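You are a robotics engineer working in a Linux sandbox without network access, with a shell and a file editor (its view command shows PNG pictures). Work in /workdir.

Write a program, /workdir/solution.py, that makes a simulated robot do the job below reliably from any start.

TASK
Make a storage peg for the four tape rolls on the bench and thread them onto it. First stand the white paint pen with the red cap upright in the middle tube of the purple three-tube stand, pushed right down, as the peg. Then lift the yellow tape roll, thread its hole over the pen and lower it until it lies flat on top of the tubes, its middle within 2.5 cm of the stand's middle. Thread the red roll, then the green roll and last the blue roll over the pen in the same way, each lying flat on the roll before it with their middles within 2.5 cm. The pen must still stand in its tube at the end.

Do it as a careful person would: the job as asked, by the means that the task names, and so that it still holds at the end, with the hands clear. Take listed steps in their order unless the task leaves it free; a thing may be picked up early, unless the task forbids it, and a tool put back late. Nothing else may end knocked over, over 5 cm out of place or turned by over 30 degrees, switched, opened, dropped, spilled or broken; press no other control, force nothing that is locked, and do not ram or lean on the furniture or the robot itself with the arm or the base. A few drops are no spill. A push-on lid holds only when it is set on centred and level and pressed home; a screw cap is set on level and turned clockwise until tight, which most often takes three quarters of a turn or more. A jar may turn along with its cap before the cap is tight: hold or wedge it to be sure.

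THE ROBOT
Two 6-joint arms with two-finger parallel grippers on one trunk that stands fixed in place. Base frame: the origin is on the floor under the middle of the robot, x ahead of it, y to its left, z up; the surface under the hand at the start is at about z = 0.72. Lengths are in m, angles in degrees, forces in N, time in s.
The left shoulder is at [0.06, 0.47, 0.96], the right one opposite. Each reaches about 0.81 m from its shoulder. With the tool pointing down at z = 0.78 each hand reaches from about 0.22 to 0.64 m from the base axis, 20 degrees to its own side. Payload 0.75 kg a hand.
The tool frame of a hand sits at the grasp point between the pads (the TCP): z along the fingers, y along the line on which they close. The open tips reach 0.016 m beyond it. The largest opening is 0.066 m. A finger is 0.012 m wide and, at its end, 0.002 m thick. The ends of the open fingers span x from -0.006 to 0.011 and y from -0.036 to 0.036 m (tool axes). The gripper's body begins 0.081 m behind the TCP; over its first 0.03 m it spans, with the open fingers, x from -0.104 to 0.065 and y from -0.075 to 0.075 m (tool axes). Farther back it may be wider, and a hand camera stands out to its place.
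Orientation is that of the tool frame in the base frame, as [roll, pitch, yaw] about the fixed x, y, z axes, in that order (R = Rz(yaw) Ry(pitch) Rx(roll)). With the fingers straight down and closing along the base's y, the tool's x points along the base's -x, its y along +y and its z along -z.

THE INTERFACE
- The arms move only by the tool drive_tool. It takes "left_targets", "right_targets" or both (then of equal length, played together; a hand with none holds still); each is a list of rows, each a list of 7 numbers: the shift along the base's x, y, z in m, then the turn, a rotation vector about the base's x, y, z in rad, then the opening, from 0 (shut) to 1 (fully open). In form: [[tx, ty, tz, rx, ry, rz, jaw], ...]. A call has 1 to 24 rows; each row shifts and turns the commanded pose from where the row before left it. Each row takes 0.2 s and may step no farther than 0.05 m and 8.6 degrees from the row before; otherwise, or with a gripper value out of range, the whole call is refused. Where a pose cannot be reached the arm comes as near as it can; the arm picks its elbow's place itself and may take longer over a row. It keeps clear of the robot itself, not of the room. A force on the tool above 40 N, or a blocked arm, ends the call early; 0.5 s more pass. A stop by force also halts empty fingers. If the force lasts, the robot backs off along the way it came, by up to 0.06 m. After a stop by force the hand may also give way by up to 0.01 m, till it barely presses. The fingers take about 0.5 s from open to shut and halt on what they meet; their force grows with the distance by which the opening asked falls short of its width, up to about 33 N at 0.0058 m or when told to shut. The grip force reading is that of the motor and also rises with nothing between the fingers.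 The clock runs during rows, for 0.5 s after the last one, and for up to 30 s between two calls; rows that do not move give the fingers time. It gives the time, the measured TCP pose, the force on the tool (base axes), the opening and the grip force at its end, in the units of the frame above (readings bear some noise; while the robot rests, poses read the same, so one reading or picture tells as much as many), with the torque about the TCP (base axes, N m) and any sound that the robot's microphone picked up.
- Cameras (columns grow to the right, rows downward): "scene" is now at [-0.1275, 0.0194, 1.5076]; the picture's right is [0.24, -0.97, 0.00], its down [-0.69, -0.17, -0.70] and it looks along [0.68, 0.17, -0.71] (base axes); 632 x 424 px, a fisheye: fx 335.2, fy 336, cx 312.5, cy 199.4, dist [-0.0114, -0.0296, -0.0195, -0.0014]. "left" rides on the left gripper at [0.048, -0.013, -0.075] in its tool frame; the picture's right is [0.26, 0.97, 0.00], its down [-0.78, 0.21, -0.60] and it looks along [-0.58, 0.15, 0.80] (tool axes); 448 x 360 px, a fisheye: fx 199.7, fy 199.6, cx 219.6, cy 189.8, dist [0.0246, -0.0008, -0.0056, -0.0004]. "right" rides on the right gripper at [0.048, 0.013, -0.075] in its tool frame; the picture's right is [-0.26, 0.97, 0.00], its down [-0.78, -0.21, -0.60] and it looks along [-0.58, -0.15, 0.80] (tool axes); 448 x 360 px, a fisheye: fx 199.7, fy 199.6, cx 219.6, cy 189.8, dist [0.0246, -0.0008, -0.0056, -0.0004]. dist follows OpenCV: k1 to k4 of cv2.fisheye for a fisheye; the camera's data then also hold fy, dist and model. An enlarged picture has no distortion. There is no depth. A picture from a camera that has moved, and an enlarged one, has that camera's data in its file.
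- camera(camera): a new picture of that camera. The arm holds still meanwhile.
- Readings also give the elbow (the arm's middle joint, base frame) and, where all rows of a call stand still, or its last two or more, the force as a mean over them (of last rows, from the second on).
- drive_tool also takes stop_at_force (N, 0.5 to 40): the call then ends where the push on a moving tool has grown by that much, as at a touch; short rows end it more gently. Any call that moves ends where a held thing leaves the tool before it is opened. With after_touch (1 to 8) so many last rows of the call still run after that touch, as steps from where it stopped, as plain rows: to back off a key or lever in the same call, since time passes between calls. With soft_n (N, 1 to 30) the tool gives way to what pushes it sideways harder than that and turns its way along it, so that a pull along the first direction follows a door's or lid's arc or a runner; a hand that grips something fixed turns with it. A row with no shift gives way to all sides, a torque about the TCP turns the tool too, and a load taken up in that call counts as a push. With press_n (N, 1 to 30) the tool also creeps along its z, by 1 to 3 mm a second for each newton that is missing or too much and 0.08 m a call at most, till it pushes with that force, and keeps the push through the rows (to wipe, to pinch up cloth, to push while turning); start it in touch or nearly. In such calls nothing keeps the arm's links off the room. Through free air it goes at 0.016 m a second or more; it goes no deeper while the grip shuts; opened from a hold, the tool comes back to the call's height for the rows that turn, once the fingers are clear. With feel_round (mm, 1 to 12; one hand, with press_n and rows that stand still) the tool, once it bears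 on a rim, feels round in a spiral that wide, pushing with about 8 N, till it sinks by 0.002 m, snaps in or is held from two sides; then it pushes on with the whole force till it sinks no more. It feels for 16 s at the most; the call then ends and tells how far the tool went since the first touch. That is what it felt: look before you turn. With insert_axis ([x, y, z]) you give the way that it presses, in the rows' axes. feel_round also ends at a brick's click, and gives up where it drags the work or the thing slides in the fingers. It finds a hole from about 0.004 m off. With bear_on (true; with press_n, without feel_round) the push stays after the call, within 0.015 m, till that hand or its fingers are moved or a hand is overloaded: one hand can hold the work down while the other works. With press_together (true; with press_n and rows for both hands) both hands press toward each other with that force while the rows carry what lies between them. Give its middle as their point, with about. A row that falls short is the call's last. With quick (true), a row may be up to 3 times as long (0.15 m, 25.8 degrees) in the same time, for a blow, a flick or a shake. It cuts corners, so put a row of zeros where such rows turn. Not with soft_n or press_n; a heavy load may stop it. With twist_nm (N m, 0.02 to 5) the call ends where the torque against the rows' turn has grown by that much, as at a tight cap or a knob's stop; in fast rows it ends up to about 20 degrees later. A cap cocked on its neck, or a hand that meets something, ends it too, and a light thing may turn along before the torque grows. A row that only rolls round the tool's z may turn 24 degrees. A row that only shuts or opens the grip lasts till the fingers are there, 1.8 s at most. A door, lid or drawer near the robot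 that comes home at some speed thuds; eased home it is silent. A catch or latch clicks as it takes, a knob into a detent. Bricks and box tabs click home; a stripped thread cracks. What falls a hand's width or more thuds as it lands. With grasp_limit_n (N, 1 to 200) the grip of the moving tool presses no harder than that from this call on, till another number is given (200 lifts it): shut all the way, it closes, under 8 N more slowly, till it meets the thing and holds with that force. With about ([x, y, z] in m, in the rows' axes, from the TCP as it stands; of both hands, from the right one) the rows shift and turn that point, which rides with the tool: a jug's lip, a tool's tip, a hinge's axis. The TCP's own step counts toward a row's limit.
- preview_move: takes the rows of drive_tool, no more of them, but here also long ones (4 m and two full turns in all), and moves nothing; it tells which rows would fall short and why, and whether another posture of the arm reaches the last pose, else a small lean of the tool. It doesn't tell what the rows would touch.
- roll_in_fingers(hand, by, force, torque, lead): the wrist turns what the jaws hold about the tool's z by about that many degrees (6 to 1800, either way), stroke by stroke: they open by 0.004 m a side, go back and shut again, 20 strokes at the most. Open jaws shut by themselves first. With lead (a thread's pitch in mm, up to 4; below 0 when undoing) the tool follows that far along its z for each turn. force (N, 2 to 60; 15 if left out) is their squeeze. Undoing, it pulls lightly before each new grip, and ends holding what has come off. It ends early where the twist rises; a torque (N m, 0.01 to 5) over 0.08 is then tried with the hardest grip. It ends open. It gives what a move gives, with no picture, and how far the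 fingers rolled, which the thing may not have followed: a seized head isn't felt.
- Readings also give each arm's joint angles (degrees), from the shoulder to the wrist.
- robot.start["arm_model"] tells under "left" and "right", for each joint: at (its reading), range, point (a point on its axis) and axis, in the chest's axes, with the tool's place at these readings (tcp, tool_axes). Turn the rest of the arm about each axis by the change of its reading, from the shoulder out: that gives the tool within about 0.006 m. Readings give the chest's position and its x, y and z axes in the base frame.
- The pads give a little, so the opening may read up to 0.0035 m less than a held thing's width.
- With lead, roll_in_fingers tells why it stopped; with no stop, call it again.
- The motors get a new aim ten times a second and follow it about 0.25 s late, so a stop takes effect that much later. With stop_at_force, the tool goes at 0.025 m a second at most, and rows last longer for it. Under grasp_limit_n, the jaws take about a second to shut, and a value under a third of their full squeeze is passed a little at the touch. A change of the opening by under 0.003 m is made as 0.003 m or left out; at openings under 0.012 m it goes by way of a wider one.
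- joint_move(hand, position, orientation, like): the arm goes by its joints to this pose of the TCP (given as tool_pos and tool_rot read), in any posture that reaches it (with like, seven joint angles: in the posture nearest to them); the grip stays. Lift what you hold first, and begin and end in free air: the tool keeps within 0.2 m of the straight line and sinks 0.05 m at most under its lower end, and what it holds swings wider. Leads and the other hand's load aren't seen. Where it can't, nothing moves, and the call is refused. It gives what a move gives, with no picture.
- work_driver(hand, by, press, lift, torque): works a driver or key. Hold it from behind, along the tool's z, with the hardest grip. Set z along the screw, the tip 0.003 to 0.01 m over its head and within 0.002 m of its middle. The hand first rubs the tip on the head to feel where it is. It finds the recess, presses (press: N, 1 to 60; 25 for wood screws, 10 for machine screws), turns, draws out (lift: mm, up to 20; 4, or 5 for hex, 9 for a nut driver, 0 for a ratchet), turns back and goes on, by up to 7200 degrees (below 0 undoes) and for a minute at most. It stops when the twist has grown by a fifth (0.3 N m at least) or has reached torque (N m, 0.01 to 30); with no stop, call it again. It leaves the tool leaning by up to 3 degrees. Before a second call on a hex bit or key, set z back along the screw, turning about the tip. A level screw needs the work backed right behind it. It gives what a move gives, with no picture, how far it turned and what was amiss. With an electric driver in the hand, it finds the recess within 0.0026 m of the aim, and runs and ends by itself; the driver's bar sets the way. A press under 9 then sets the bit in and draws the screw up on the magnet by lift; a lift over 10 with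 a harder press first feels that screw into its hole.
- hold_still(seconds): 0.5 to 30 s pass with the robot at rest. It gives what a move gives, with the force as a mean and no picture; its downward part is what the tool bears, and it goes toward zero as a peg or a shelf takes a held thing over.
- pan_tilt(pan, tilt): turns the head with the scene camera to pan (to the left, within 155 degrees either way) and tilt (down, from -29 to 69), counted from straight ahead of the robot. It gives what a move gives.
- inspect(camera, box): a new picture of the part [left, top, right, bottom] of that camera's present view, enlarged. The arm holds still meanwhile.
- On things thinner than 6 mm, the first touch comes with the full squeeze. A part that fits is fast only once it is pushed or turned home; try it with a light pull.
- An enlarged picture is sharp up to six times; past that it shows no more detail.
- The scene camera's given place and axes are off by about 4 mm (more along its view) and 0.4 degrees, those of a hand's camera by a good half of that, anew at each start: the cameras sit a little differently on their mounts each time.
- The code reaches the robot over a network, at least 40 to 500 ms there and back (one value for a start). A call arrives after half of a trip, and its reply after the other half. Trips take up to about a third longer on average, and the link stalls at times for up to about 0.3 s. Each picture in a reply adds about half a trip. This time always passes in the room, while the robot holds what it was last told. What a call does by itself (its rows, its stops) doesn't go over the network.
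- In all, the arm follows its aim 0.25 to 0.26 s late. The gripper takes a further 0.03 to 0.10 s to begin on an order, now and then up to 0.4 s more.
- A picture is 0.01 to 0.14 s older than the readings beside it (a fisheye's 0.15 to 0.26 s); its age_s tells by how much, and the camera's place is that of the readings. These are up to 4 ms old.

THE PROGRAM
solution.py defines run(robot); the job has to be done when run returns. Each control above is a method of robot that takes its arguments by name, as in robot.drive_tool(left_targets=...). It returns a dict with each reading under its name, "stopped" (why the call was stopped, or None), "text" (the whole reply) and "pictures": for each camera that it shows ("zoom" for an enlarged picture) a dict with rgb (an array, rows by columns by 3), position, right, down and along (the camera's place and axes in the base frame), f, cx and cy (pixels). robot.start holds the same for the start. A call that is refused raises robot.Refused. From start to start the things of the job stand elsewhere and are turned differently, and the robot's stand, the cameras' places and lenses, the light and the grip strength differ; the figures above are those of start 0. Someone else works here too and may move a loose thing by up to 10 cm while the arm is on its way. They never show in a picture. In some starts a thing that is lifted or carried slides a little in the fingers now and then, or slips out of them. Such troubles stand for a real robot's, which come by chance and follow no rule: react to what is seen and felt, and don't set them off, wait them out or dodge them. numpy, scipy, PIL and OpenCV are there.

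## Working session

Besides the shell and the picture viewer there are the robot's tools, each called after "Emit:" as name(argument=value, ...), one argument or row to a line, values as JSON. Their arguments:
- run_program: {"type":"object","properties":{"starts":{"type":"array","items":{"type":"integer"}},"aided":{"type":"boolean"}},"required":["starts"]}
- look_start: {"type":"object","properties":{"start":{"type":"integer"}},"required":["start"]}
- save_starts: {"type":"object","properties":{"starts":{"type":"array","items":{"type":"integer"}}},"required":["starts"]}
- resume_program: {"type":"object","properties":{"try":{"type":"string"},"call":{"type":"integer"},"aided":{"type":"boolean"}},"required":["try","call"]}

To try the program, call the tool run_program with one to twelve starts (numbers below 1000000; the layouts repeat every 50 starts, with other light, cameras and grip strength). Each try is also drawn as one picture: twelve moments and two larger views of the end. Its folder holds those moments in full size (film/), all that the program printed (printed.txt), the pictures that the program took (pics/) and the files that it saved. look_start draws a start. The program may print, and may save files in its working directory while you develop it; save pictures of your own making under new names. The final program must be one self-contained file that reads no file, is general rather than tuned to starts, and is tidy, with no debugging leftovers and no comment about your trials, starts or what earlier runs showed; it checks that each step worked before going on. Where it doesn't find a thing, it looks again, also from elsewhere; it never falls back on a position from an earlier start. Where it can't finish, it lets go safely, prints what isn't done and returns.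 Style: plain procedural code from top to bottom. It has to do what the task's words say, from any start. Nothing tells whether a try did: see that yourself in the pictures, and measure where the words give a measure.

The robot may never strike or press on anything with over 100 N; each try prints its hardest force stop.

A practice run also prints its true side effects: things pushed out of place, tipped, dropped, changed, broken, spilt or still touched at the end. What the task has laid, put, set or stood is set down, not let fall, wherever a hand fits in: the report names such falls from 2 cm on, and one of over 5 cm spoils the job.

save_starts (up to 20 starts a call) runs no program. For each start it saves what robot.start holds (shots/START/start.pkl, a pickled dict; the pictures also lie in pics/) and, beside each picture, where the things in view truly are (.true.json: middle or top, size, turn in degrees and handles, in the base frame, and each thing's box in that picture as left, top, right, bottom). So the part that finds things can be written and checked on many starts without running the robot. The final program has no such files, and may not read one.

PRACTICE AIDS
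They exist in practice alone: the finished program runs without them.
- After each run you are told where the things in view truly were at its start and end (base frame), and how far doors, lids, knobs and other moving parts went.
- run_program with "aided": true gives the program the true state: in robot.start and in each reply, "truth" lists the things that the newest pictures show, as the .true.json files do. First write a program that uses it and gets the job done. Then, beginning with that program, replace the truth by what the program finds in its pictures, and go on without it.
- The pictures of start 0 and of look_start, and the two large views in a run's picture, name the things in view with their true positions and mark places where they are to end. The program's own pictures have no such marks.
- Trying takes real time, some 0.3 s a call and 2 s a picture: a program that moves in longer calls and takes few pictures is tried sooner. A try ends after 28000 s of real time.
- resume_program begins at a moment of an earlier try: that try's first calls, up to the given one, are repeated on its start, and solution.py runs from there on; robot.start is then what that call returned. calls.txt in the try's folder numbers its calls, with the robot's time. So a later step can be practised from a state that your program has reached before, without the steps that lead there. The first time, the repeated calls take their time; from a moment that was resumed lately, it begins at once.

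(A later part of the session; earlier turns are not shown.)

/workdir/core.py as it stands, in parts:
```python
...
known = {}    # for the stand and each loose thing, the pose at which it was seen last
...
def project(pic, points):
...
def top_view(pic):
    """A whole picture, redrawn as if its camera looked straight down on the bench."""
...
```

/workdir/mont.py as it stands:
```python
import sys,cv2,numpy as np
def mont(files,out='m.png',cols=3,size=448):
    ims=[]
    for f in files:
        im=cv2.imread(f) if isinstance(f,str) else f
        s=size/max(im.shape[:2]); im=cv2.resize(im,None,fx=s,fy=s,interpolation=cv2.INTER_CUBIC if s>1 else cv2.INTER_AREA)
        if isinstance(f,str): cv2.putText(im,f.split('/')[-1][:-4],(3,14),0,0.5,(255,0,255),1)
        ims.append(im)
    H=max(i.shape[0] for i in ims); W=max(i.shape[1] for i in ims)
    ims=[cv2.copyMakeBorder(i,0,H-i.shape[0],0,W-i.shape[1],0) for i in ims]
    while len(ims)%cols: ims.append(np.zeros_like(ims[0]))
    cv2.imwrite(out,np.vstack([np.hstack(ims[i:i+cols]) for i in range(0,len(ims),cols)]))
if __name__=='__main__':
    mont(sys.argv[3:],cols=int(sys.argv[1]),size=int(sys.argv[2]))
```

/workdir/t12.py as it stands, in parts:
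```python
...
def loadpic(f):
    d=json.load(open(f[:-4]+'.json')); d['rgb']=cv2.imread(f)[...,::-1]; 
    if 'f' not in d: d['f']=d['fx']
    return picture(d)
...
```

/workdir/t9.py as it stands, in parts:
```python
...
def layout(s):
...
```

```bash
cd /workdir && cat t12.py; cat view.py; cat pl.sh; ls runs; ls runs/015_start6 runs/015_start6/pics | head -40; cat t9.py
```

```text
import json,glob,sys
from core import *
from mont import mont
def loadpic(f):
    d=json.load(open(f[:-4]+'.json')); d['rgb']=cv2.imread(f)[...,::-1]; 
    if 'f' not in d: d['f']=d['fx']
    return picture(d)
if __name__=='__main__':
    ims=[]
    for r in (6,10,23,11,16,9):
        f=sorted(glob.glob(f'runs/015_start{r}/pics/*scene.png'))[1]
        p=loadpic(f); ims.append(np.uint8(top_view(p)['rgb'][...,::-1]))
    cv2.imwrite('m.png',np.vstack([np.hstack(ims[i:i+2]) for i in (0,2,4)]))
import sys,pickle,glob
from core import *
from mont import mont
def load(run):
    L=pickle.load(open(f'runs/{run}/log.pkl','rb'))
    for l in L:
        for p in l['pics']:
            if p['rgb'].ndim<3: p['rgb']=np.float32(cv2.imdecode(p['rgb'],1))
    return L
def draw(pic,items,label=''):
    im=np.uint8(pic['rgb'][...,::-1]).copy()
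    for name,pose,col in items:
        for c,h,o in outlines(name,pose,pic):
            cv2.polylines(im,[np.int32(np.clip(project(pic,carry(pose,o)),-3000,3000)*16)],True,col,1,cv2.LINE_AA,4)
    cv2.putText(im,label,(3,14),0,0.5,(255,0,255),2)
    return im
if __name__=='__main__':
    ims=[]
    for a in sys.argv[1:]:
        run,ids=a.split(':'); ids=ids.split(',')
        for l in load(run):
            if any(str(p['id']) in ids or f"{p['id']}{l['name']}" in ids for p in l['pics']):
                placed.clear(); placed.update(l.get('placed',{}))
                for p in l['pics']: ims.append(draw(p,[(l['name'],l['guess'],(0,255,255)),(l['name'],l['pose'],(0,255,0))],f"{run[4:]} {p['id']} {l['name']} {l['sup']:.2f}"))
    mont(ims,'m.png',min(4,len(ims)),400)
#!/bin/bash
# pl.sh run from to : log lines between two call numbers, without the stand fits
awk -v a=$2 -v b=$3 '{ if (match($0,/^   #[0-9]+/)) n=substr($0,5,RLENGTH-4)+0; if (n>=a && n<=b) print }' runs/$1/printed.txt | grep -v 'locate stand\|^>find\|^<find' | cut -c1-${4:-190}
003_start0
004_start0
005_start1
005_start2
005_start3
005_start4
006_start1
006_start2
006_start3
006_start4
007_start1
008_start2
008_start4
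009_start6
010_start6
011_start0
012_start10
012_start11
012_start23
012_start6
013_start23
014_start23
015_start10
015_start11
015_start16
015_start23
015_start6
015_start9
016_start9
017_start9
018_start9
runs/015_start6:
calls.txt
film
film.png
log.pkl
pics
printed.txt
solution.py

runs/015_start6/pics:
000_left.json
000_left.png
000_right.json
000_right.png
000_scene.json
000_scene.png
001_left.json
001_left.png
003_right.json
003_right.png
007_scene.json
007_scene.png
008_zoom.json
008_zoom.png
009_scene.json
009_scene.png
010_zoom.json
010_zoom.png
011_zoom.json
011_zoom.png
012_zoom.json
012_zoom.png
014_right.json
014_right.png
015_zoom.json
015_zoom.png
016_zoom.json
016_zoom.png
022_zoom.json
022_zoom.png
import pickle,json,time,core,sys
from core import *
np.set_printoptions(precision=2,suppress=True,linewidth=200)
def layout(s):
    T={}
    for c in ('scene','left','right'):
        for t in json.load(open(f'shots/{s}/pics/000_{c}.true.json'))['things']:
            T[(t['name'],tuple(t.get('centre',t.get('top'))))]=t
    K={}
    d=pickle.load(open(f'shots/{s}/start.pkl','rb'))
    top=top_view(picture(d['pictures']['scene']))
    for (n,c),t in T.items():
        if n=='paint pen' and abs(c[1])<0.4: K['pen']=lying('pen',0,c[0]-0.006,c[1])
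        if 'well' in n: K['stand']=lying('stand',0,c[0],c[1])
    for n in ROLLS: K[n]=matches(n,lying(n,0),top)[0][1]
    return K
if __name__=='__main__':
  for s in map(int,sys.argv[1:]) if sys.argv[1:] else range(40):
    known.clear(); placed.clear(); known.update(layout(s)); out=[]; t0=time.time()
    if 'pen' not in known or 'stand' not in known: print(s,'missing'); continue
    for name in ('pen',*ROLLS):
        ways=ways_to_seat(name); cost,hand,grip,heading,axes=plan(name,known[name],ways)
        o=f"{name} {cost:.0f}"
        if hand: 
            z=(axes@grip[:3,:3])[:,2]; o+=f" {hand[0]} h{heading} put{np.degrees(np.arctan2(z[1],z[0])):.0f}/{np.degrees(np.arccos(-z[2])):.0f}"+(f" side{np.sign(grip[2,0]):.0f}" if name=='pen' else '')
        if cost>15:
            sh=plan_shift(name,ways,min(cost,100))
            if sh is None: o+=' NOSHIFT'
            else:
                c2=plan(name,sh[3],ways)
                o+=f" SHIFT {sh[0]} gz{sh[1][:3,2]} to {sh[3][:2,3]} h{np.degrees(np.arctan2(-sh[3][1,2],-sh[3][0,2])):.0f} then {c2[0]:.0f} {c2[1]}"
        out.append(o); placed.append(name); known[name]=frame(seat(name))
    print(s,' | '.join(out),f'{time.time()-t0:.0f}s')
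```

```bash
cd /workdir && cat > t13.py <<'E'
import pickle,sys
from core import *
from t12 import loadpic
from t9 import layout
def bare_mask(top):
    rgb = np.log(cv2.GaussianBlur(top["rgb"], (0, 0), 1.5) + 8)
    column, row = project(top, known["stand"][:3, 3])[0].astype(int)
    change = rgb - np.median(rgb[row - 20:row + 30, 160:480], axis=(0, 1))
    return (np.ptp(change, axis=2) < 0.15) & (abs(change.mean(2)+0.1) < 0.45), change
ims=[]
for s in map(int,sys.argv[1:]):
    known.clear(); known.update(layout(s))
    p=loadpic(f'shots/{s}/pics/000_scene.png'); top=top_view(p)
    m,ch=bare_mask(top)
    im=np.uint8(top['rgb'][...,::-1]); im2=im.copy(); im2[~m]=(im2[~m]*0.3+np.array([255,0,255])*0.7)
    cv2.putText(im,str(s),(5,20),0,0.7,(0,0,255),2)
    ims.append(np.hstack([im,im2]))
cv2.imwrite('m.png',np.vstack(ims))
E
python3 t13.py 0 1 2 3 4 5
```

```text
(no output)
```

View /workdir/m.png

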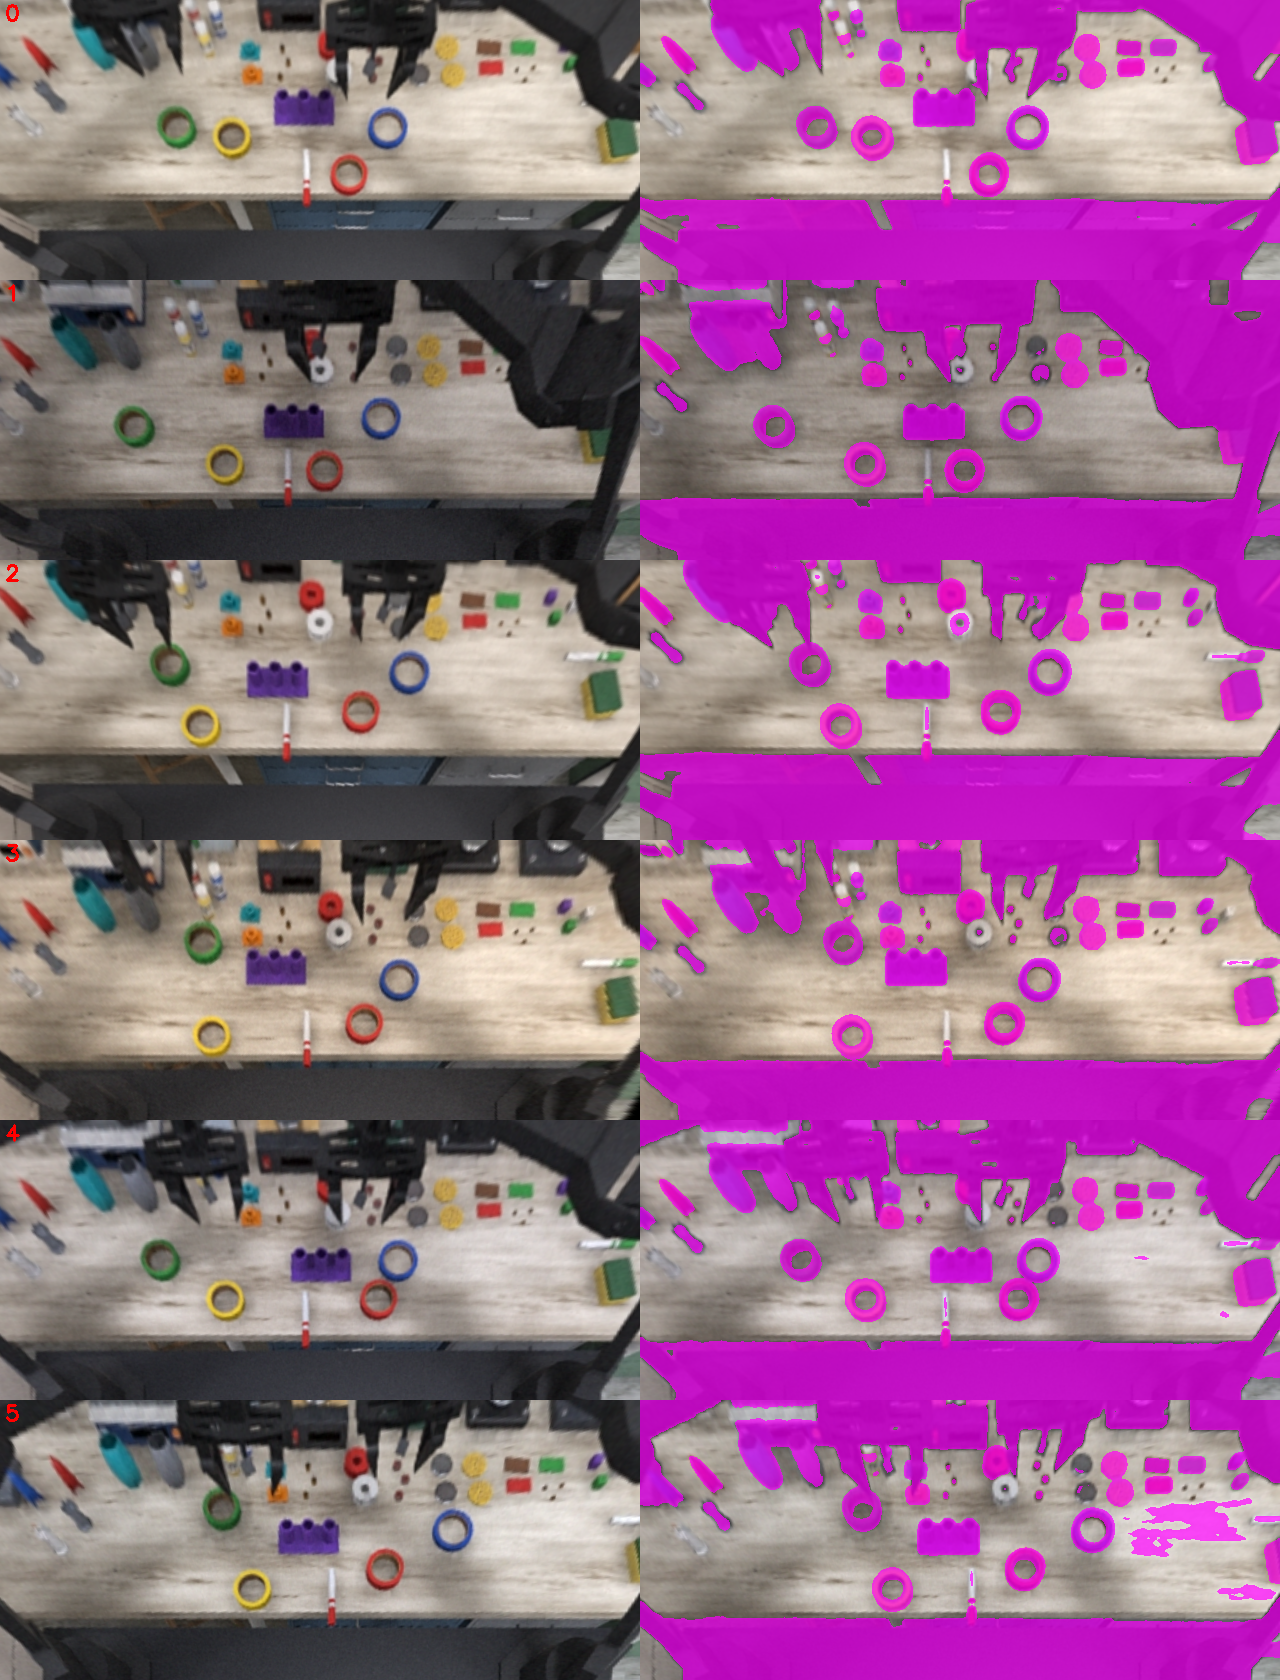

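```bash
cd /workdir && cat > t13.py <<'E'
import pickle,sys
from core import *
from t12 import loadpic
from t9 import layout
def bare_mask(top):
    rgb = np.log(cv2.GaussianBlur(top["rgb"], (0, 0), 1.5) + 8)
    row = int(project(top, known["stand"][:3, 3])[0, 1])
    change = rgb - np.median(rgb[row - 20:row + 30, 160:480], axis=(0, 1))
    light = change.mean(2) - np.median(change[row - 20:row + 30].mean(2), axis=0)
    odd = np.uint8((np.ptp(change, axis=2) > 0.11) | (change.mean(2) < -0.55) | (cv2.morphologyEx(rgb[...,2], cv2.MORPH_GRADIENT, np.ones((3,3)))>0.2))
    odd = cv2.morphologyEx(odd, cv2.MORPH_CLOSE, np.ones((5, 5)))
    odd = cv2.morphologyEx(odd, cv2.MORPH_OPEN, np.ones((7, 7)))
    return odd==0, change
ims=[]
for s in map(int,sys.argv[1:]):
    known.clear(); known.update(layout(s))
    p=loadpic(f'shots/{s}/pics/000_scene.png'); top=top_view(p)
    m,ch=bare_mask(top)
    im=np.uint8(top['rgb'][...,::-1]); im2=im.copy(); im2[~m]=(im2[~m]*0.5+np.array([255,0,255])*0.5)
    cv2.putText(im2,str(s),(5,20),0,0.7,(0,0,255),2)
    ims.append(im2[:230])
cv2.imwrite('m.png',np.vstack([np.hstack(ims[i:i+3]) for i in range(0,len(ims),3)]))
E
python3 t13.py 0 1 2 3 4 5 6 7 8 9 10 11 12 13 14 15 16 17
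```

```text
(no output)
```

View /workdir/m.png

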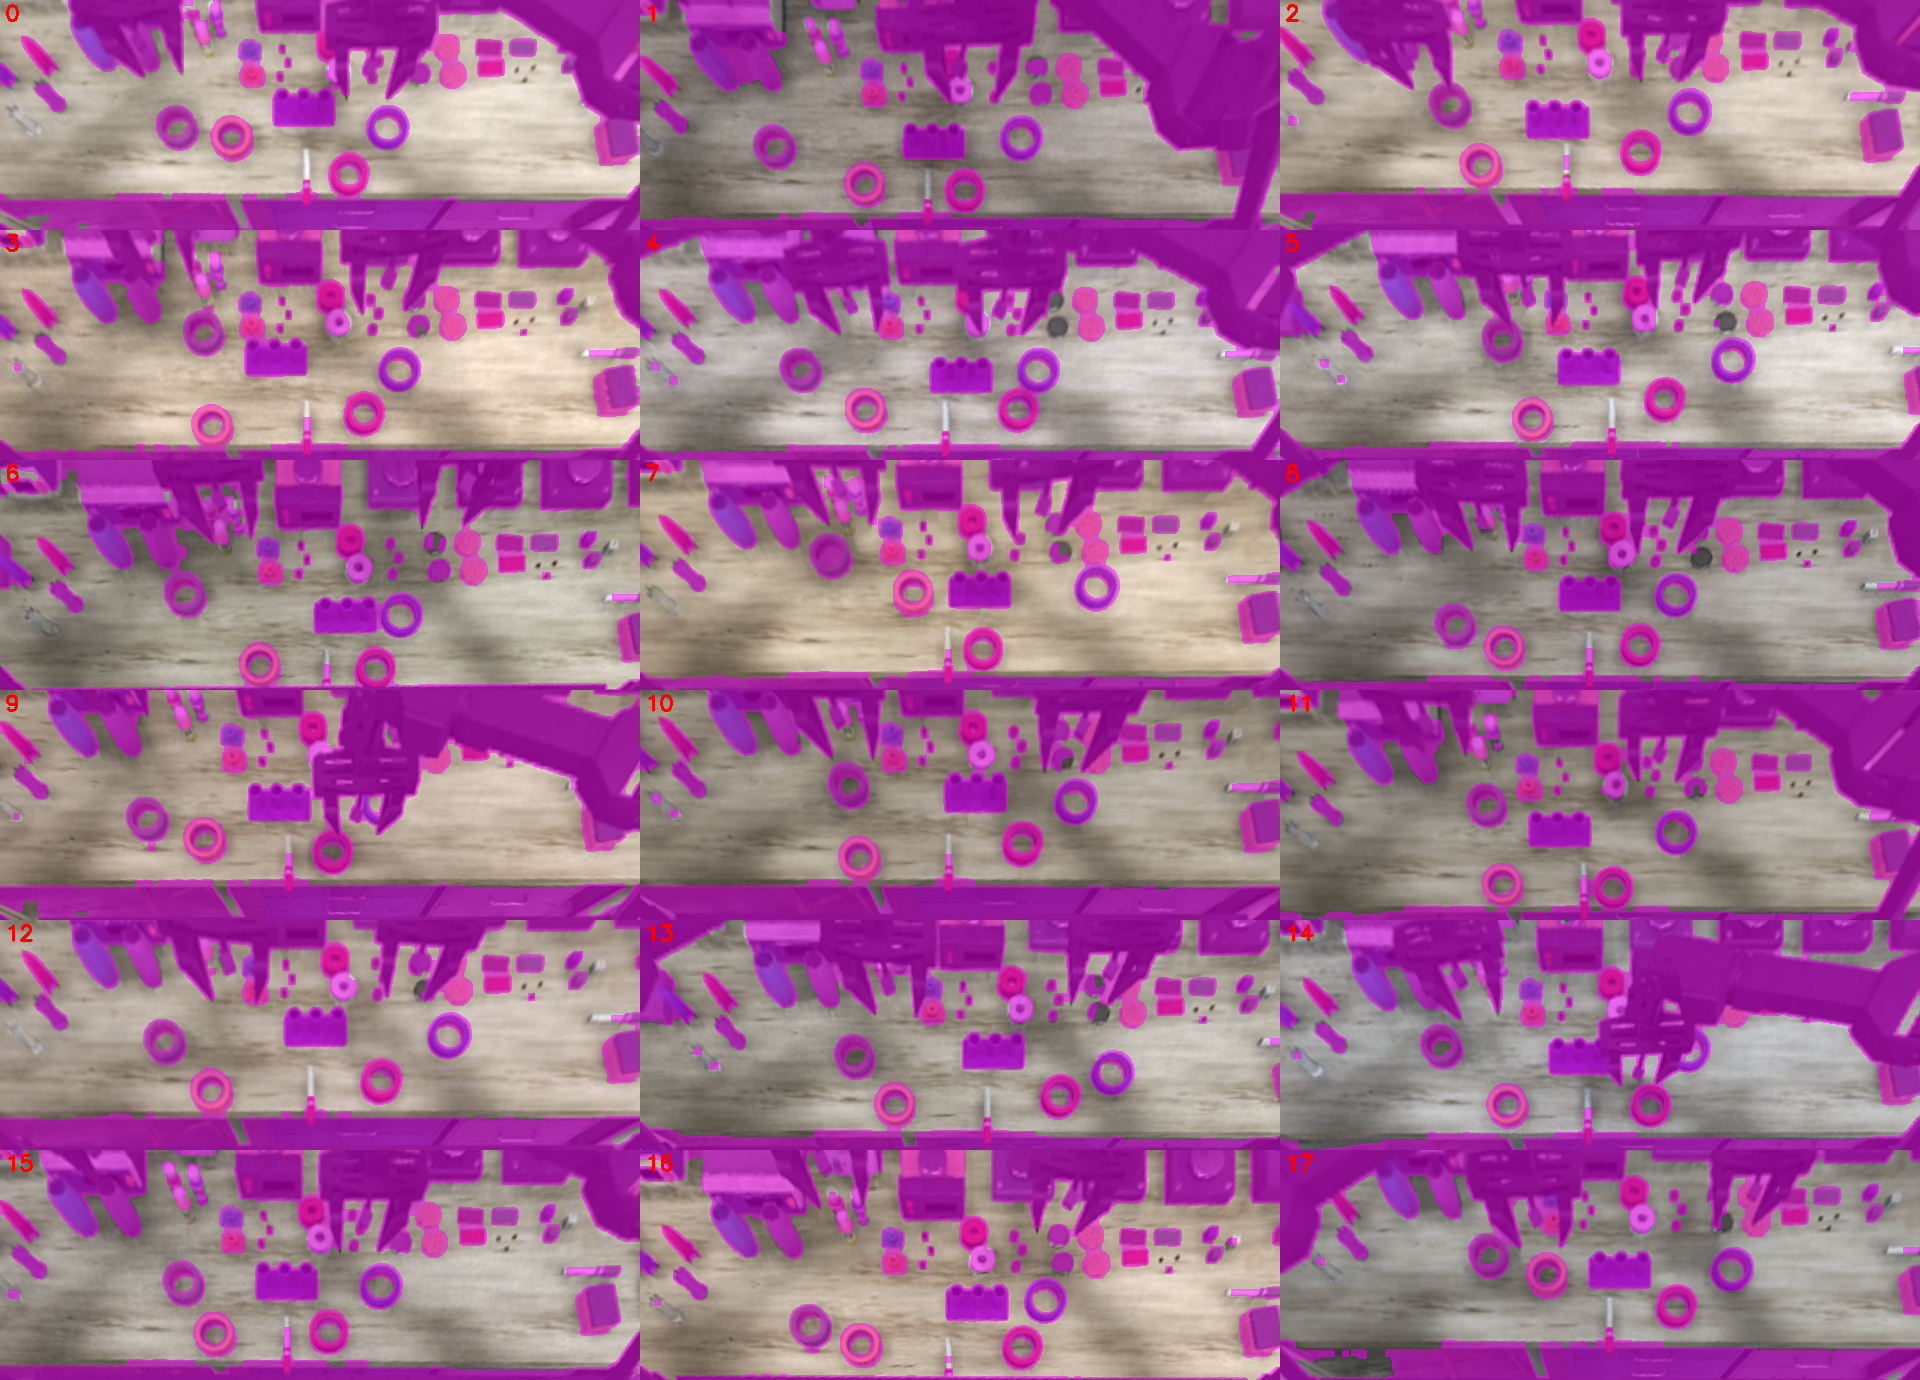

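```bash
cd /workdir && cat exp6.py; for r in 016 017 018; do echo == $r; cut -c1-260 runs/${r}_start9/printed.txt | head -30; done; ./pl.sh 015_start9 72 100
```

```text
def run(robot):
    reading.update(robot.start)
    hand='left'
    for h in SIDE: way[h], jaw[h] = np.zeros(6), 1.0
    jaw[hand]=0
    way[hand]=np.sign(joints(hand, raised(tool_pose(hand), 0.01))[0] - joints(hand, tool_pose(hand))[0])
    def look(tag,pics=False):
        r=robot.inspect(camera='right',box=[170,70,290,170])
        print(tag,reading[hand+'_tool_pos'],reading[hand+'_gripper_width'],reading[hand+'_gripper_force'],[(t['centre'],t['tilt']) for t in r['truth'] if t['name'] in('paint pen cap',) and abs(t['centre'][1])<0.5],[(t['centre'],t['tilt']) for t in r['truth'] if t['name']=='tape roll' and t['centre'][2]>0.76])
    look('start')
    for lim in (15,6,2):
        drive(robot,hand,[np.zeros(6)]*3,grasp_limit_n=lim); look(f'limit {lim}')
    for w in (0.0155,0.019,0.0225,0.026,0.03):
        set_opening(robot,hand,w); look(f'open {w}')
    print('\n'.join(['.'*30]*6))
== 016
start [0.5377, 0.1086, 0.7844] 0.0059 [([0.504, 0.103, 0.843], 0)] [([0.505, 0.101, 0.779], 0)]
open [0.5378, 0.1072, 0.7861] 0.0168 [([0.488, 0.096, 0.843], 9)] [([0.505, 0.101, 0.778], 0)]
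up1 [0.5375, 0.1075, 0.799] 0.0168 [([0.488, 0.096, 0.843], 9)] [([0.505, 0.101, 0.778], 0)]
up2 [0.5381, 0.1111, 0.8154] 0.0168 [([0.488, 0.096, 0.843], 9)] [([0.505, 0.101, 0.778], 0)]
up3 [0.5355, 0.1137, 0.8283] 0.0168 [([0.488, 0.096, 0.843], 9)] [([0.505, 0.101, 0.778], 0)]
up4 [0.5348, 0.1152, 0.8439] 0.0168 [([0.488, 0.096, 0.843], 9)] [([0.505, 0.101, 0.778], 0)]
high [0.5365, 0.1148, 0.9182] 0.0168 [([0.488, 0.096, 0.843], 9)] [([0.505, 0.101, 0.778], 0)]
....................................................................................................................................................................................................................................................................
....................................................................................................................................................................................................................................................................
....................................................................................................................................................................................................................................................................
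....................................................................................................................................................................................................................................................................
....................................................................................................................................................................................................................................................................
....................................................................................................................................................................................................................................................................
== 017
start [0.5377, 0.1084, 0.7846] 0.0059 33.0 [([0.504, 0.103, 0.843], 0)] [([0.505, 0.101, 0.779], 0)]
open 0.0125 [0.5377, 0.1072, 0.786] 0.0129 0.1 [([0.487, 0.095, 0.843], 10)] [([0.505, 0.101, 0.778], 0)]
open 0.016 [0.5378, 0.107, 0.7866] 0.016 0.1 [([0.487, 0.095, 0.843], 10)] [([0.505, 0.101, 0.778], 0)]
open 0.0195 [0.5379, 0.1069, 0.7871] 0.0199 0.2 [([0.487, 0.095, 0.843], 10)] [([0.505, 0.101, 0.778], 0)]
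open 0.023 [0.5379, 0.107, 0.7876] 0.023 0.0 [([0.487, 0.095, 0.843], 10)] [([0.505, 0.101, 0.778], 0)]
open 0.0265 [0.5379, 0.107, 0.788] 0.0269 0.1 [([0.487, 0.095, 0.843], 10)] [([0.505, 0.101, 0.778], 0)]
open 0.03 [0.5379, 0.1069, 0.7886] 0.03 0.1 [([0.487, 0.095, 0.843], 10)] [([0.505, 0.101, 0.778], 0)]
open 0.0335 [0.5381, 0.1084, 0.788] 0.0339 0.0 [([0.487, 0.095, 0.843], 10)] [([0.505, 0.101, 0.778], 0)]
....................................................................................................................................................................................................................................................................
....................................................................................................................................................................................................................................................................
....................................................................................................................................................................................................................................................................
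....................................................................................................................................................................................................................................................................
....................................................................................................................................................................................................................................................................
....................................................................................................................................................................................................................................................................
== 018
start [0.5377, 0.1084, 0.7846] 0.0059 33.0 [([0.504, 0.103, 0.843], 0)] [([0.505, 0.101, 0.779], 0)]
limit 15 [0.5377, 0.1073, 0.786] 0.0062 17.6 [([0.504, 0.103, 0.843], 0)] [([0.505, 0.099, 0.78], 0)]
limit 6 [0.5377, 0.1072, 0.7865] 0.0064 7.7 [([0.504, 0.103, 0.843], 0)] [([0.505, 0.099, 0.78], 1)]
limit 2 [0.5377, 0.1071, 0.787] 0.0067 3.9 [([0.504, 0.103, 0.843], 0)] [([0.505, 0.099, 0.78], 2)]
open 0.0155 [0.5377, 0.1071, 0.7874] 0.0157 0.0 [([0.488, 0.096, 0.843], 9)] [([0.505, 0.099, 0.778], 0)]
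open 0.019 [0.538, 0.1068, 0.7878] 0.0185 0.1 [([0.488, 0.096, 0.843], 9)] [([0.505, 0.099, 0.778], 0)]
open 0.0225 [0.5381, 0.1068, 0.7885] 0.0227 0.0 [([0.488, 0.096, 0.843], 9)] [([0.505, 0.099, 0.778], 0)]
open 0.026 [0.5381, 0.1082, 0.7881] 0.0255 0.0 [([0.488, 0.096, 0.843], 9)] [([0.505, 0.099, 0.778], 0)]
open 0.03 [0.5378, 0.1078, 0.7886] 0.0297 0.0 [([0.488, 0.096, 0.843], 9)] [([0.505, 0.099, 0.778], 0)]
..............................
..............................
..............................
..............................
..............................
..............................
   #72 t113.8 l n1 p[0.438, 0.2952, 0.7356] q[10, 36, 0, 121, 86, 34, -138] F[10.4, -1.0, -9.4] w0.0336
   #73 t115.4 l n2 p[0.4378, 0.2955, 0.7358] q[10, 36, 0, 121, 86, 33, -138] F[11.5, -0.8, -2.7] w0.0059
<pick_up True
>bring ['yellow', 'left'] call 73
   #74 t121.2 l n24 p[0.54, 0.1146, 0.9098] q[28, 34, 0, 77, 38, 44, -64] F[-17.4, 9.3, 0.7] w0.0059
>lower ['yellow', 'left'] call 74
   #75 t124.9 r n13 p[0.4744, -0.0124, 0.9488] q[41, 31, 0, 77, 35, 37, -50] F[-14.5, -12.8, 0.5] w0.0661
MEASURE [76, 77] yellow sup 0.83 off [  5.4   3.7 128.2] ax [0.3 3.1] dguess [ 5.   2.4 11.6] tilt 3 ERR [-1.6  1.7  0.2]
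   #78 t131.1 l n18 p[0.5343, 0.1112, 0.7926] q[30, 45, 0, 81, 45, 32, -75] F[1.1, -0.3, 4.2] w0.0059
   #79 t132.4 l n1 p[0.5354, 0.1101, 0.7902] q[30, 46, 0, 81, 46, 32, -76] F[-16.2, 9.9, 6.1] w0.0059
MEASURE [80, 81] yellow sup 0.79 off [ 2.3 -0.3  6.3] ax [-0.1  0.3] dguess [ 2.6 -0.5 -0.9] tilt 0 ERR [ 0.3  0.7 -0.7]
   #82 t135.9 l n5 p[0.5374, 0.1083, 0.784] q[30, 47, 0, 80, 47, 31, -78] F[-14.7, 9.5, 9.8] w0.0059 press
   #83 t137.8 l n5 p[0.5379, 0.1081, 0.784] q[30, 47, 0, 80, 47, 31, -77] F[-15.3, 9.1, 7.5] w0.0059 press
   #84 t139.0 l n1 p[0.5378, 0.1084, 0.7839] q[30, 47, 0, 80, 46, 31, -76] F[-5.3, 3.7, -4.0] w0.0059
   #85 t140.1 l n1 p[0.5377, 0.1084, 0.7841] q[30, 47, 0, 80, 46, 31, -76] F[0.3, 0.5, -5.8] w0.0059
   #86 t141.2 l n1 p[0.5376, 0.1085, 0.7842] q[30, 47, 0, 80, 46, 31, -76] F[1.5, -1.1, -7.3] w0.0059
   #87 t142.3 l n1 p[0.5374, 0.1086, 0.7844] q[30, 47, 0, 80, 46, 31, -76] F[3.0, -2.5, -8.3] w0.0059
MEASURE [88, 89] yellow sup 0.80 off [ 3.8 -1.9  0.4] ax [-0.3  0.3] dguess [-0.5 -0.1  0.2] tilt 0 ERR [-0.2  0.1 -0.6]
<lower True
   #90 t145.4 l n2 p[0.5376, 0.1073, 0.7858] q[30, 46, 0, 80, 46, 31, -76] F[7.2, -5.1, -7.0] w0.0168
   #91 t147.9 l n8 p[0.5325, 0.1151, 0.8379] q[30, 40, 0, 82, 40, 36, -70] F[16.9, -9.5, -8.0] w0.0168
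<bring True
   #92 t152.2 l n16 p[0.3365, 0.4771, 0.9955] q[-4, -21, 0, 124, 3, 66, -20] F[12.6, -0.1, 2.5] w0.0168
>sits_well ['yellow', 'right'] call 92
MEASURE [93, 94] yellow sup 0.88 off [ 3.9 -2.3  0.1] ax [-0.4  0.4] dguess [ 3.9 -2.3  0.1] tilt 0 ERR [-0.1  0.7  0. ]
MEASURE [93, 94] cap sup 0.60 off [-10.2  -0.9  -0.9] ax [-1.2 -2.8] dguess [-12.8  -1.    0.2] TRUE [-13.  -8. 115.] tilt 9 ERR [ 0.3  1.4 -1.1]
<sits_well True
   #95 t157.7 r n13 p[0.3281, -0.4782, 0.9927] q[-4, -22, 0, 126, 3, 66, -21] F[12.2, 0.1, 2.1] w0.0661
<put_in_place True
>put_in_place ['red'] call 95
GRIP red left z [0.64, 0.0, -0.77] x [-0.77, 0.0, -0.64] heading -10 cost 2.8
>pick_up ['red', 'left', np.int64(-10)] call 97
   #98 t163.8 l n16 p[0.3734, 0.0145, 0.9127] q[67, 30, 0, 84, -44, 52, 80] F[-7.1, 16.8, 0.4] w0.0658
   #99 t165.8 l n5 p[0.3702, 0.0134, 0.8236] q[67, 38, 0, 89, -54, 42, 96] F[1.3, -5.2, 4.3] w0.0658
 [100] locate red sup 1.00 [376.  -38.4 730.4] ax[-0.5  1.4 57.3] d[-14.1  -8.7   0.4  -1.4  -0.5  -1.7]
```

```bash
cd /workdir && for s in 6 9 10 11 16 23; do echo == $s; grep -B3 -A1 '^<lower True' runs/015_start$s/printed.txt | grep -v 'locate stand' | cut -c1-200; grep 'MEASURE.* cap' runs/015_start$s/printed.txt | cut -c1-200; done
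```

```text
== 6
MEASURE [83, 84] pen sup 0.70 off [ 1.5  2.  -1.4] ax [-0.7 -0.7] dguess [ 0.   0.5 -0.1] TRUE [ 1.  1. 62.] tilt 1 ERR [-0.2  0.2 -1.9]
<lower True
   #85 t111.7 r n2 p[0.4023, -0.0744, 0.7934] q[35, 39, 0, 103, 85, 40, 54] F[-1.5, -0.7, 0.9] w0.0334
--
MEASURE [125, 126] yellow sup 0.73 off [ 6.6 -3.6  3.9] ax [-1.8  5.2] dguess [ 0.7 -0.   0.7] tilt 5 ERR [-0.4  0.4 -0.1]
<lower True
   #127 t169.2 l n2 p[0.4384, -0.0611, 0.7859] q[52, 53, 0, 67, 21, 26, -42] F[11.4, -15.3, -9.0] w0.0188
--
MEASURE [167, 168] red sup 0.78 off [ 2.5 -0.9  0.3] ax [0.4 0.5] dguess [-0.3 -0.2  0.7] tilt 0 ERR [-0.5  0.1  0.3]
<lower True
   #169 t223.1 r n2 p[0.4428, -0.0712, 0.8055] q[37, 38, 0, 94, 56, 31, -87] F[2.5, 2.6, -6.4] w0.0213
--
MEASURE [233, 234] green sup 0.72 off [5.  1.4 1.4] ax [ 0.1 -0.2] dguess [0.4 0.2 1. ] tilt 0 ERR [0.  0.4 0.4]
<lower True
   #235 t309.2 l n2 p[0.4388, -0.0573, 0.8228] q[52, 48, 0, 68, 19, 29, -39] F[0.1, -2.2, -6.3] w0.0203
--
MEASURE [276, 277] blue sup 0.85 off [4.4 2.1 0.8] ax [1.5 0.5] dguess [-1.4 -0.2  1.2] tilt 1 ERR [-0.6  0.1 -0.2]
<lower True
   #278 t369.5 r n2 p[0.4488, -0.0626, 0.8531] q[40, 35, 0, 83, 28, 42, -58] F[3.1, 1.2, -3.0] w0.0165
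MEASURE [130, 131] cap sup 0.50 off [-8.   1.7 -0.7] ax [-2.8 -3.6] dguess [-9.4 -0.3  0.5] TRUE [-15.  -6. 115.] tilt 10 ERR [ 1.3  0.4 -1.1]
MEASURE [172, 173] cap sup 0.66 off [-1.5  3.2 -0.4] ax [-7.1 -4.3] dguess [6.5 1.5 0.3] TRUE [-15.  -6. 115.] tilt 10 ERR [-0.7  0.5 -1.7]
MEASURE [238, 239] cap sup 0.84 off [2.7 1.5 1.4] ax [-9.5 -3.6] dguess [ 4.2 -1.6  1.8] TRUE [-15.  -6. 115.] tilt 10 ERR [-1.3  0.4 -0.4]
MEASURE [281, 282] cap sup 0.73 off [ 1.5  1.9 -0.1] ax [-8.5 -3.8] dguess [-1.2  0.3 -1.5] TRUE [-15.  -6. 115.] tilt 10 ERR [-0.7  0.3 -1.7]
== 9
MEASURE [48, 49] pen sup 0.64 off [ 2.8 -0.3 -0.8] ax [-0.3 -0. ] dguess [ 0.8 -0.2 -0.1] TRUE [ 3. -1. 62.] tilt 1 ERR [-0.5  0.7 -1.3]
<lower True
   #50 t74.4 l n2 p[0.4956, 0.1092, 0.7962] q[28, 42, 0, 95, 84, 33, 65] F[2.8, -1.1, -4.4] w0.0336
--
MEASURE [88, 89] yellow sup 0.80 off [ 3.8 -1.9  0.4] ax [-0.3  0.3] dguess [-0.5 -0.1  0.2] tilt 0 ERR [-0.2  0.1 -0.6]
<lower True
   #90 t145.4 l n2 p[0.5376, 0.1073, 0.7858] q[30, 46, 0, 80, 46, 31, -76] F[7.2, -5.1, -7.0] w0.0168
--
MEASURE [131, 132] red sup 0.76 off [ 2.  -0.1  0.6] ax [0.3 0.6] dguess [-0.1 -0.1  1. ] tilt 0 ERR [ 0.  -0.1 -0.4]
<lower True
   #133 t220.9 l n2 p[0.5349, 0.1107, 0.8049] q[30, 44, 0, 82, 43, 32, -74] F[-4.0, 0.7, -5.0] w0.0179
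--
MEASURE [173, 174] green sup 0.79 off [ 2.4 -0.7  0.9] ax [0.2 0.1] dguess [-1.  -0.1  0.9] tilt 1 ERR [-0.6  0.3 -0.1]
<lower True
   #175 t290.7 l n2 p[0.5376, 0.1083, 0.8254] q[30, 42, 0, 79, 42, 36, -71] F[-1.1, -0.1, 0.0] w0.0165
--
MEASURE [215, 216] blue sup 0.75 off [ 3.6 -0.7  2.1] ax [-0.  -0.7] dguess [-0.2 -0.3  0.5] tilt 1 ERR [-0.4  0.3  0.1]
<lower True
   #217 t359.7 r n2 p[0.5255, 0.075, 0.8495] q[52, 58, 0, 47, -16, 31, 22] F[-5.3, -7.3, -5.6] w0.0168
MEASURE [93, 94] cap sup 0.60 off [-10.2  -0.9  -0.9] ax [-1.2 -2.8] dguess [-12.8  -1.    0.2] TRUE [-13.  -8. 115.] tilt 9 ERR [ 0.3  1.4 -1.1]
MEASURE [136, 137] cap sup 0.62 off [-8.6 -0.5 -0.8] ax [-2.3 -3.1] dguess [1.6 0.4 0.1] TRUE [-13.  -8. 115.] tilt 9 ERR [-0.2  1.3 -1. ]
MEASURE [178, 179] cap sup 0.92 off [ 1.4 -0.2 -0.1] ax [-8.  -3.5] dguess [10.   0.3  0.7] TRUE [-13.  -8. 115.] tilt 9 ERR [-1.6  0.8 -1.5]
MEASURE [220, 221] cap sup 0.87 off [3.3 0.7 0.3] ax [-8.7 -4.1] dguess [1.9 0.9 0.5] TRUE [-13.  -8. 115.] tilt 9 ERR [-1.3  0.5 -1.3]
== 10
MEASURE [45, 46] pen sup 0.52 off [ 0.6  0.9 -0.9] ax [ 0.2 -0.3] dguess [ 0.1 -1.9 -0.4] TRUE [ 2.  0. 62.] tilt 0 ERR [-1.2  0.5 -1.4]
<lower True
   #47 t55.7 r n2 p[0.5087, -0.0401, 0.7899] q[34, 50, 0, 78, 70, 34, 81] F[1.8, 1.4, -0.1] w0.0335
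--
MEASURE [152, 153] yellow sup 0.76 off [ 6.5 -4.5  1.9] ax [-2.   2.1] dguess [-0.2 -0.1  0.1] tilt 3 ERR [-0.5 -0.5 -0.1]
<lower True
   #154 t205.3 l n2 p[0.5498, -0.0127, 0.7888] q[46, 60, 0, 52, -9, 31, 12] F[2.7, -2.8, -5.5] w0.0168
--
MEASURE [195, 196] red sup 0.74 off [ 3.5 -0.6  0.6] ax [0.6 0.5] dguess [-0.2 -0.3  0.8] tilt 1 ERR [-0.5 -0.6 -0.4]
<lower True
   #197 t266.9 r n2 p[0.5531, -0.0454, 0.8062] q[38, 51, 0, 66, 20, 30, -38] F[-7.0, -4.2, -4.3] w0.0192
--
MEASURE [273, 274] green sup 0.73 off [ 0.4 -0.4  1. ] ax [0.2 0.2] dguess [ 0.1 -0.   0.4]
<lower True
   #275 t355.9 l n2 p[0.5478, -0.0118, 0.8271] q[44, 55, 0, 54, 1, 33, -1] F[1.9, -1.8, -5.2] w0.0164
--
MEASURE [315, 316] blue sup 0.83 off [3.7 0.7 0.3] ax [0.2 0.5] dguess [ 0.5 -0.1  0.2] tilt 0 ERR [-0.3 -0.3  0.3]
<lower True
   #317 t409.7 r n2 p[0.5498, -0.0505, 0.8441] q[36, 45, 0, 70, 28, 30, -45] F[4.9, 4.3, -4.2] w0.0167
MEASURE [157, 158] cap sup 0.61 off [-1.3 -7.1 -0.4] ax [-3.6 -1.9] dguess [-1.6 -7.7  0.4] TRUE [ -7. -12. 115.] tilt 8 ERR [-1.5  1.1 -0.7]
MEASURE [200, 201] cap sup 0.84 off [0.5 2.7 0.3] ax [-7.9 -2.3] dguess [1.8 9.8 0.7] TRUE [-14.  -2. 115.] tilt 9 ERR [-1.3  0.1 -0.9]
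MEASURE [278, 279] cap sup 0.93 off [3.2 1.5 0.9] ax [-9.5 -1.5] dguess [ 2.7 -1.2  0.6]
MEASURE [320, 321] cap sup 0.79 off [3.1 1.6 0.3] ax [-9.1 -1.7] dguess [-0.2  0.1 -0.6] TRUE [-14.  -2. 115.] tilt 9 ERR [-1.2  0.3 -1.2]
== 11
MEASURE [49, 50] pen sup 0.70 off [-1.8 -2.6 -1. ] ax [-0.  1.] dguess [-1.1 -0.4 -0.5] TRUE [-3. -1. 62.] tilt 1 ERR [ 1.2 -0.5 -1.5]
<lower True
   #51 t71.4 l n2 p[0.4653, 0.1121, 0.8025] q[26, 43, 0, 104, 106, 49, 36] F[7.5, -3.2, -5.6] w0.0336
--
MEASURE [91, 92] yellow sup 0.81 off [-2.7 -0.4  0.9] ax [0.8 0.7] dguess [-0.6 -0.4  0.6] tilt 1 ERR [ 0.3  0.6 -0.1]
<lower True
   #93 t139.4 l n2 p[0.5, 0.1019, 0.7935] q[29, 44, 0, 86, 59, 38, -96] F[2.0, -1.4, -6.1] w0.0218
--
MEASURE [145, 146] red sup 0.72 off [-0.7 -2.1  0.4] ax [ 1.  -0.6] dguess [-0.7  0.2  1.5] tilt 0 ERR [ 0.3 -0.1  0.4]
<lower True
   #147 t231.8 l n2 p[0.4983, 0.1015, 0.8123] q[31, 40, 0, 88, 56, 34, -88] F[-0.1, -1.0, -3.7] w0.0166
--
MEASURE [187, 188] green sup 0.74 off [-1.5 -1.8  1.6] ax [-0.8  2.4] dguess [-0.3  0.3  0.2] tilt 3 ERR [ 0.5  0.2 -0.4]
<lower True
   #189 t294.6 l n2 p[0.4982, 0.1053, 0.8326] q[31, 37, 0, 89, 52, 35, -84] F[-3.3, 2.0, -5.8] w0.0166
--
MEASURE [229, 230] blue sup 0.75 off [4.7 1.6 4.4] ax [-1.2 -2.3] dguess [-0.4 -0.4  1.2] tilt 3 ERR [ 0.7 -0.4  0.4]
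<lower True
   #231 t360.6 r n2 p[0.4886, 0.0667, 0.8566] q[53, 52, 0, 57, -11, 32, 15] F[-5.7, -7.5, -5.4] w0.0168
MEASURE [96, 97] cap sup 0.99 off [-1.6 -2.  -1.1] ax [-0.2 -0.5] dguess [ 0.3 -0.1  0.1] TRUE [ -2.  -2. 115.] tilt 0 ERR [-0.  -1.1 -1.1]
MEASURE [150, 151] cap sup 0.78 off [-0.6 -1.2 -0.4] ax [-0.6 -0.6] dguess [0.9 0.8 0.8] TRUE [ -2.  -2. 115.] tilt 0 ERR [ 0.2 -0.4 -0.4]
MEASURE [192, 193] cap sup 0.96 off [-1.5 -1.1 -0.5] ax [-0.1 -0.6] dguess [-0.9  0.1 -0.2] TRUE [ -1.  -2. 115.] tilt 0 ERR [-0.7 -0.3 -0.6]
MEASURE [234, 235] cap sup 0.84 off [ 1.8 -0.6 -3.9] ax [-0.2 -0.6] dguess [ 3.4  0.5 -3.4] TRUE [ -1.  -2. 115.] tilt 0 ERR [ 2.5  0.1 -3.9]
== 16
MEASURE [114, 115] pen sup 0.69 off [ 1.4 -1.6 -0.6] ax [-0.2  0.1] dguess [ 0.2  0.  -0.1] TRUE [ 2. -2. 62.] tilt 0 ERR [-0.9  0.4 -1.1]
<lower True
   #116 t157.6 l n2 p[0.4109, -0.0319, 0.8012] q[45, 48, 0, 83, 80, 34, 70] F[1.0, -0.5, -4.1] w0.0343
--
MEASURE [155, 156] yellow sup 0.76 off [-2.1  2.5  0.3] ax [ 0.8 -0.1] dguess [-0.1  0.   0.8] tilt 1 ERR [-0.1 -0.5  0.3]
<lower True
   #157 t215.9 l n2 p[0.4456, -0.0288, 0.7856] q[46, 51, 0, 72, 43, 31, -67] F[8.3, -9.3, -7.6] w0.0207
--
MEASURE [217, 218] red sup 0.77 off [ 3.5 -0.3  1. ] ax [1.1 0.4] dguess [-0.4  0.4  1.7] tilt 1 ERR [-0.5  0.7  0. ]
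<lower True
   #219 t303.6 r n2 p[0.4458, -0.045, 0.8041] q[40, 40, 0, 88, 48, 30, -79] F[5.2, 3.5, -6.4] w0.0204
--
MEASURE [259, 260] green sup 0.71 off [ 1.7 -2.1  1.9] ax [-1.5  0.7] dguess [-0.1 -0.1  1.2] tilt 2 ERR [-0.3 -0.1 -0.1]
<lower True
   #261 t361.3 l n2 p[0.4473, -0.0264, 0.8322] q[49, 48, 0, 64, 16, 42, -37] F[2.9, -3.4, -0.1] w0.0167
--
MEASURE [299, 300] blue sup 0.72 off [ 1.2 -1.4  1.1] ax [ 1.2 -1.3] dguess [-0.5 -0.2  1.9] tilt 1 ERR [ 1.2 -0.4  0.1]
<lower True
   #301 t420.1 r n2 p[0.4464, -0.0454, 0.8468] q[40, 36, 0, 88, 42, 34, -72] F[0.9, 0.3, -5.0] w0.0167
MEASURE [160, 161] cap sup 1.00 off [ 2.2 -2.4 -0.8] ax [-0.5  0.2] dguess [ 0.8 -0.2  0. ] TRUE [  2.  -2. 115.] tilt 0 ERR [-0.8  0.1 -0.8]
MEASURE [222, 223] cap sup 0.80 off [ 2.8 -2.2 -0.3] ax [-1.   0.1] dguess [0.5 0.1 0.5] TRUE [  3.  -3. 115.] tilt 0 ERR [-2.3  1.  -0.3]
MEASURE [264, 265] cap sup 0.87 off [ 1.8 -2.2  0.2] ax [-0.8  0.1] dguess [-1.   0.   0.5] TRUE [  3.  -2. 115.] tilt 0 ERR [-2.8  0.   0.2]
MEASURE [304, 305] cap sup 0.91 off [ 1.6 -2.  -0.1] ax [-0.6  0. ] dguess [-0.2  0.2 -0.3] TRUE [  2.  -2. 115.] tilt 0 ERR [-1.5  0.  -0.1]
== 23
MEASURE [49, 50] pen sup 0.66 off [ 0.8 -2.6 -1.1] ax [-0.7  0.6] dguess [-1.1  0.   0.3] TRUE [ 1. -3. 61.] tilt 0 ERR [-0.9  1.  -0.6]
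<lower True
   #51 t54.8 l n2 p[0.5271, 0.1266, 0.8013] q[24, 45, 0, 90, 84, 39, 65] F[6.8, -3.3, -5.9] w0.0338
--
MEASURE [91, 92] yellow sup 0.80 off [ 0.8 -0.9  0.1] ax [1.2 0.6] dguess [-0.3 -1.   1.8] tilt 1 ERR [-0.2  0.1  0.1]
<lower True
   #93 t109.1 l n2 p[0.5605, 0.1272, 0.7899] q[26, 49, 0, 75, 48, 38, -79] F[2.8, -1.8, -6.4] w0.0181
--
MEASURE [135, 136] red sup 0.78 off [-1.7 -0.5  0.2] ax [0.8 0.3] dguess [-0.1  0.4 -0.1] tilt 1 ERR [0.3 0.5 0.2]
<lower True
   #137 t166.2 l n2 p[0.5589, 0.1311, 0.8091] q[25, 46, 0, 76, 49, 40, -78] F[4.1, -2.5, -4.8] w0.0215
--
MEASURE [178, 179] green sup 0.79 off [-0.4 -3.   0.4] ax [1.2 0.3] dguess [-0.5 -0.8  1.8] tilt 1 ERR [ 0.6 -0.   0.4]
<lower True
   #180 t217.1 l n2 p[0.561, 0.1278, 0.8302] q[25, 45, 0, 75, 47, 41, -75] F[11.2, -4.8, -5.4] w0.0192
--
MEASURE [221, 222] blue sup 0.76 off [5.  4.7 3.6] ax [-0.2 -2.8] dguess [ 0.5 -0.5  0.6] tilt 3 ERR [ 0.  -0.3 -0.4]
<lower True
   #223 t272.1 r n2 p[0.5443, 0.0984, 0.85] q[52, 64, 0, 39, -20, 25, 28] F[-7.1, -11.3, -3.4] w0.0169
MEASURE [96, 97] cap sup 1.00 off [ 1.2 -1.6 -1.2] ax [-0.9  0.1] dguess [ 0.7  0.8 -0. ] TRUE [  1.  -2. 115.] tilt 0 ERR [-1.5  0.5 -1.2]
MEASURE [140, 141] cap sup 0.88 off [ 1.4 -1.6 -1. ] ax [-1.1  0. ] dguess [0.1 0.  0.1] TRUE [  1.  -2. 115.] tilt 0 ERR [-1.7  0.5 -1.1]
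MEASURE [183, 184] cap sup 1.00 off [ 0.6 -1.5 -1. ] ax [-0.7 -0. ] dguess [-0.8  0.1 -0. ] TRUE [  1.  -2. 115.] tilt 0 ERR [-1.8  0.4 -1. ]
MEASURE [226, 227] cap sup 1.00 off [ 1.3 -1.8 -0.9] ax [-1.  0.] dguess [ 0.6 -0.3  0.1] TRUE [  1.  -2. 115.] tilt 0 ERR [-1.7  0.3 -0.9]
```

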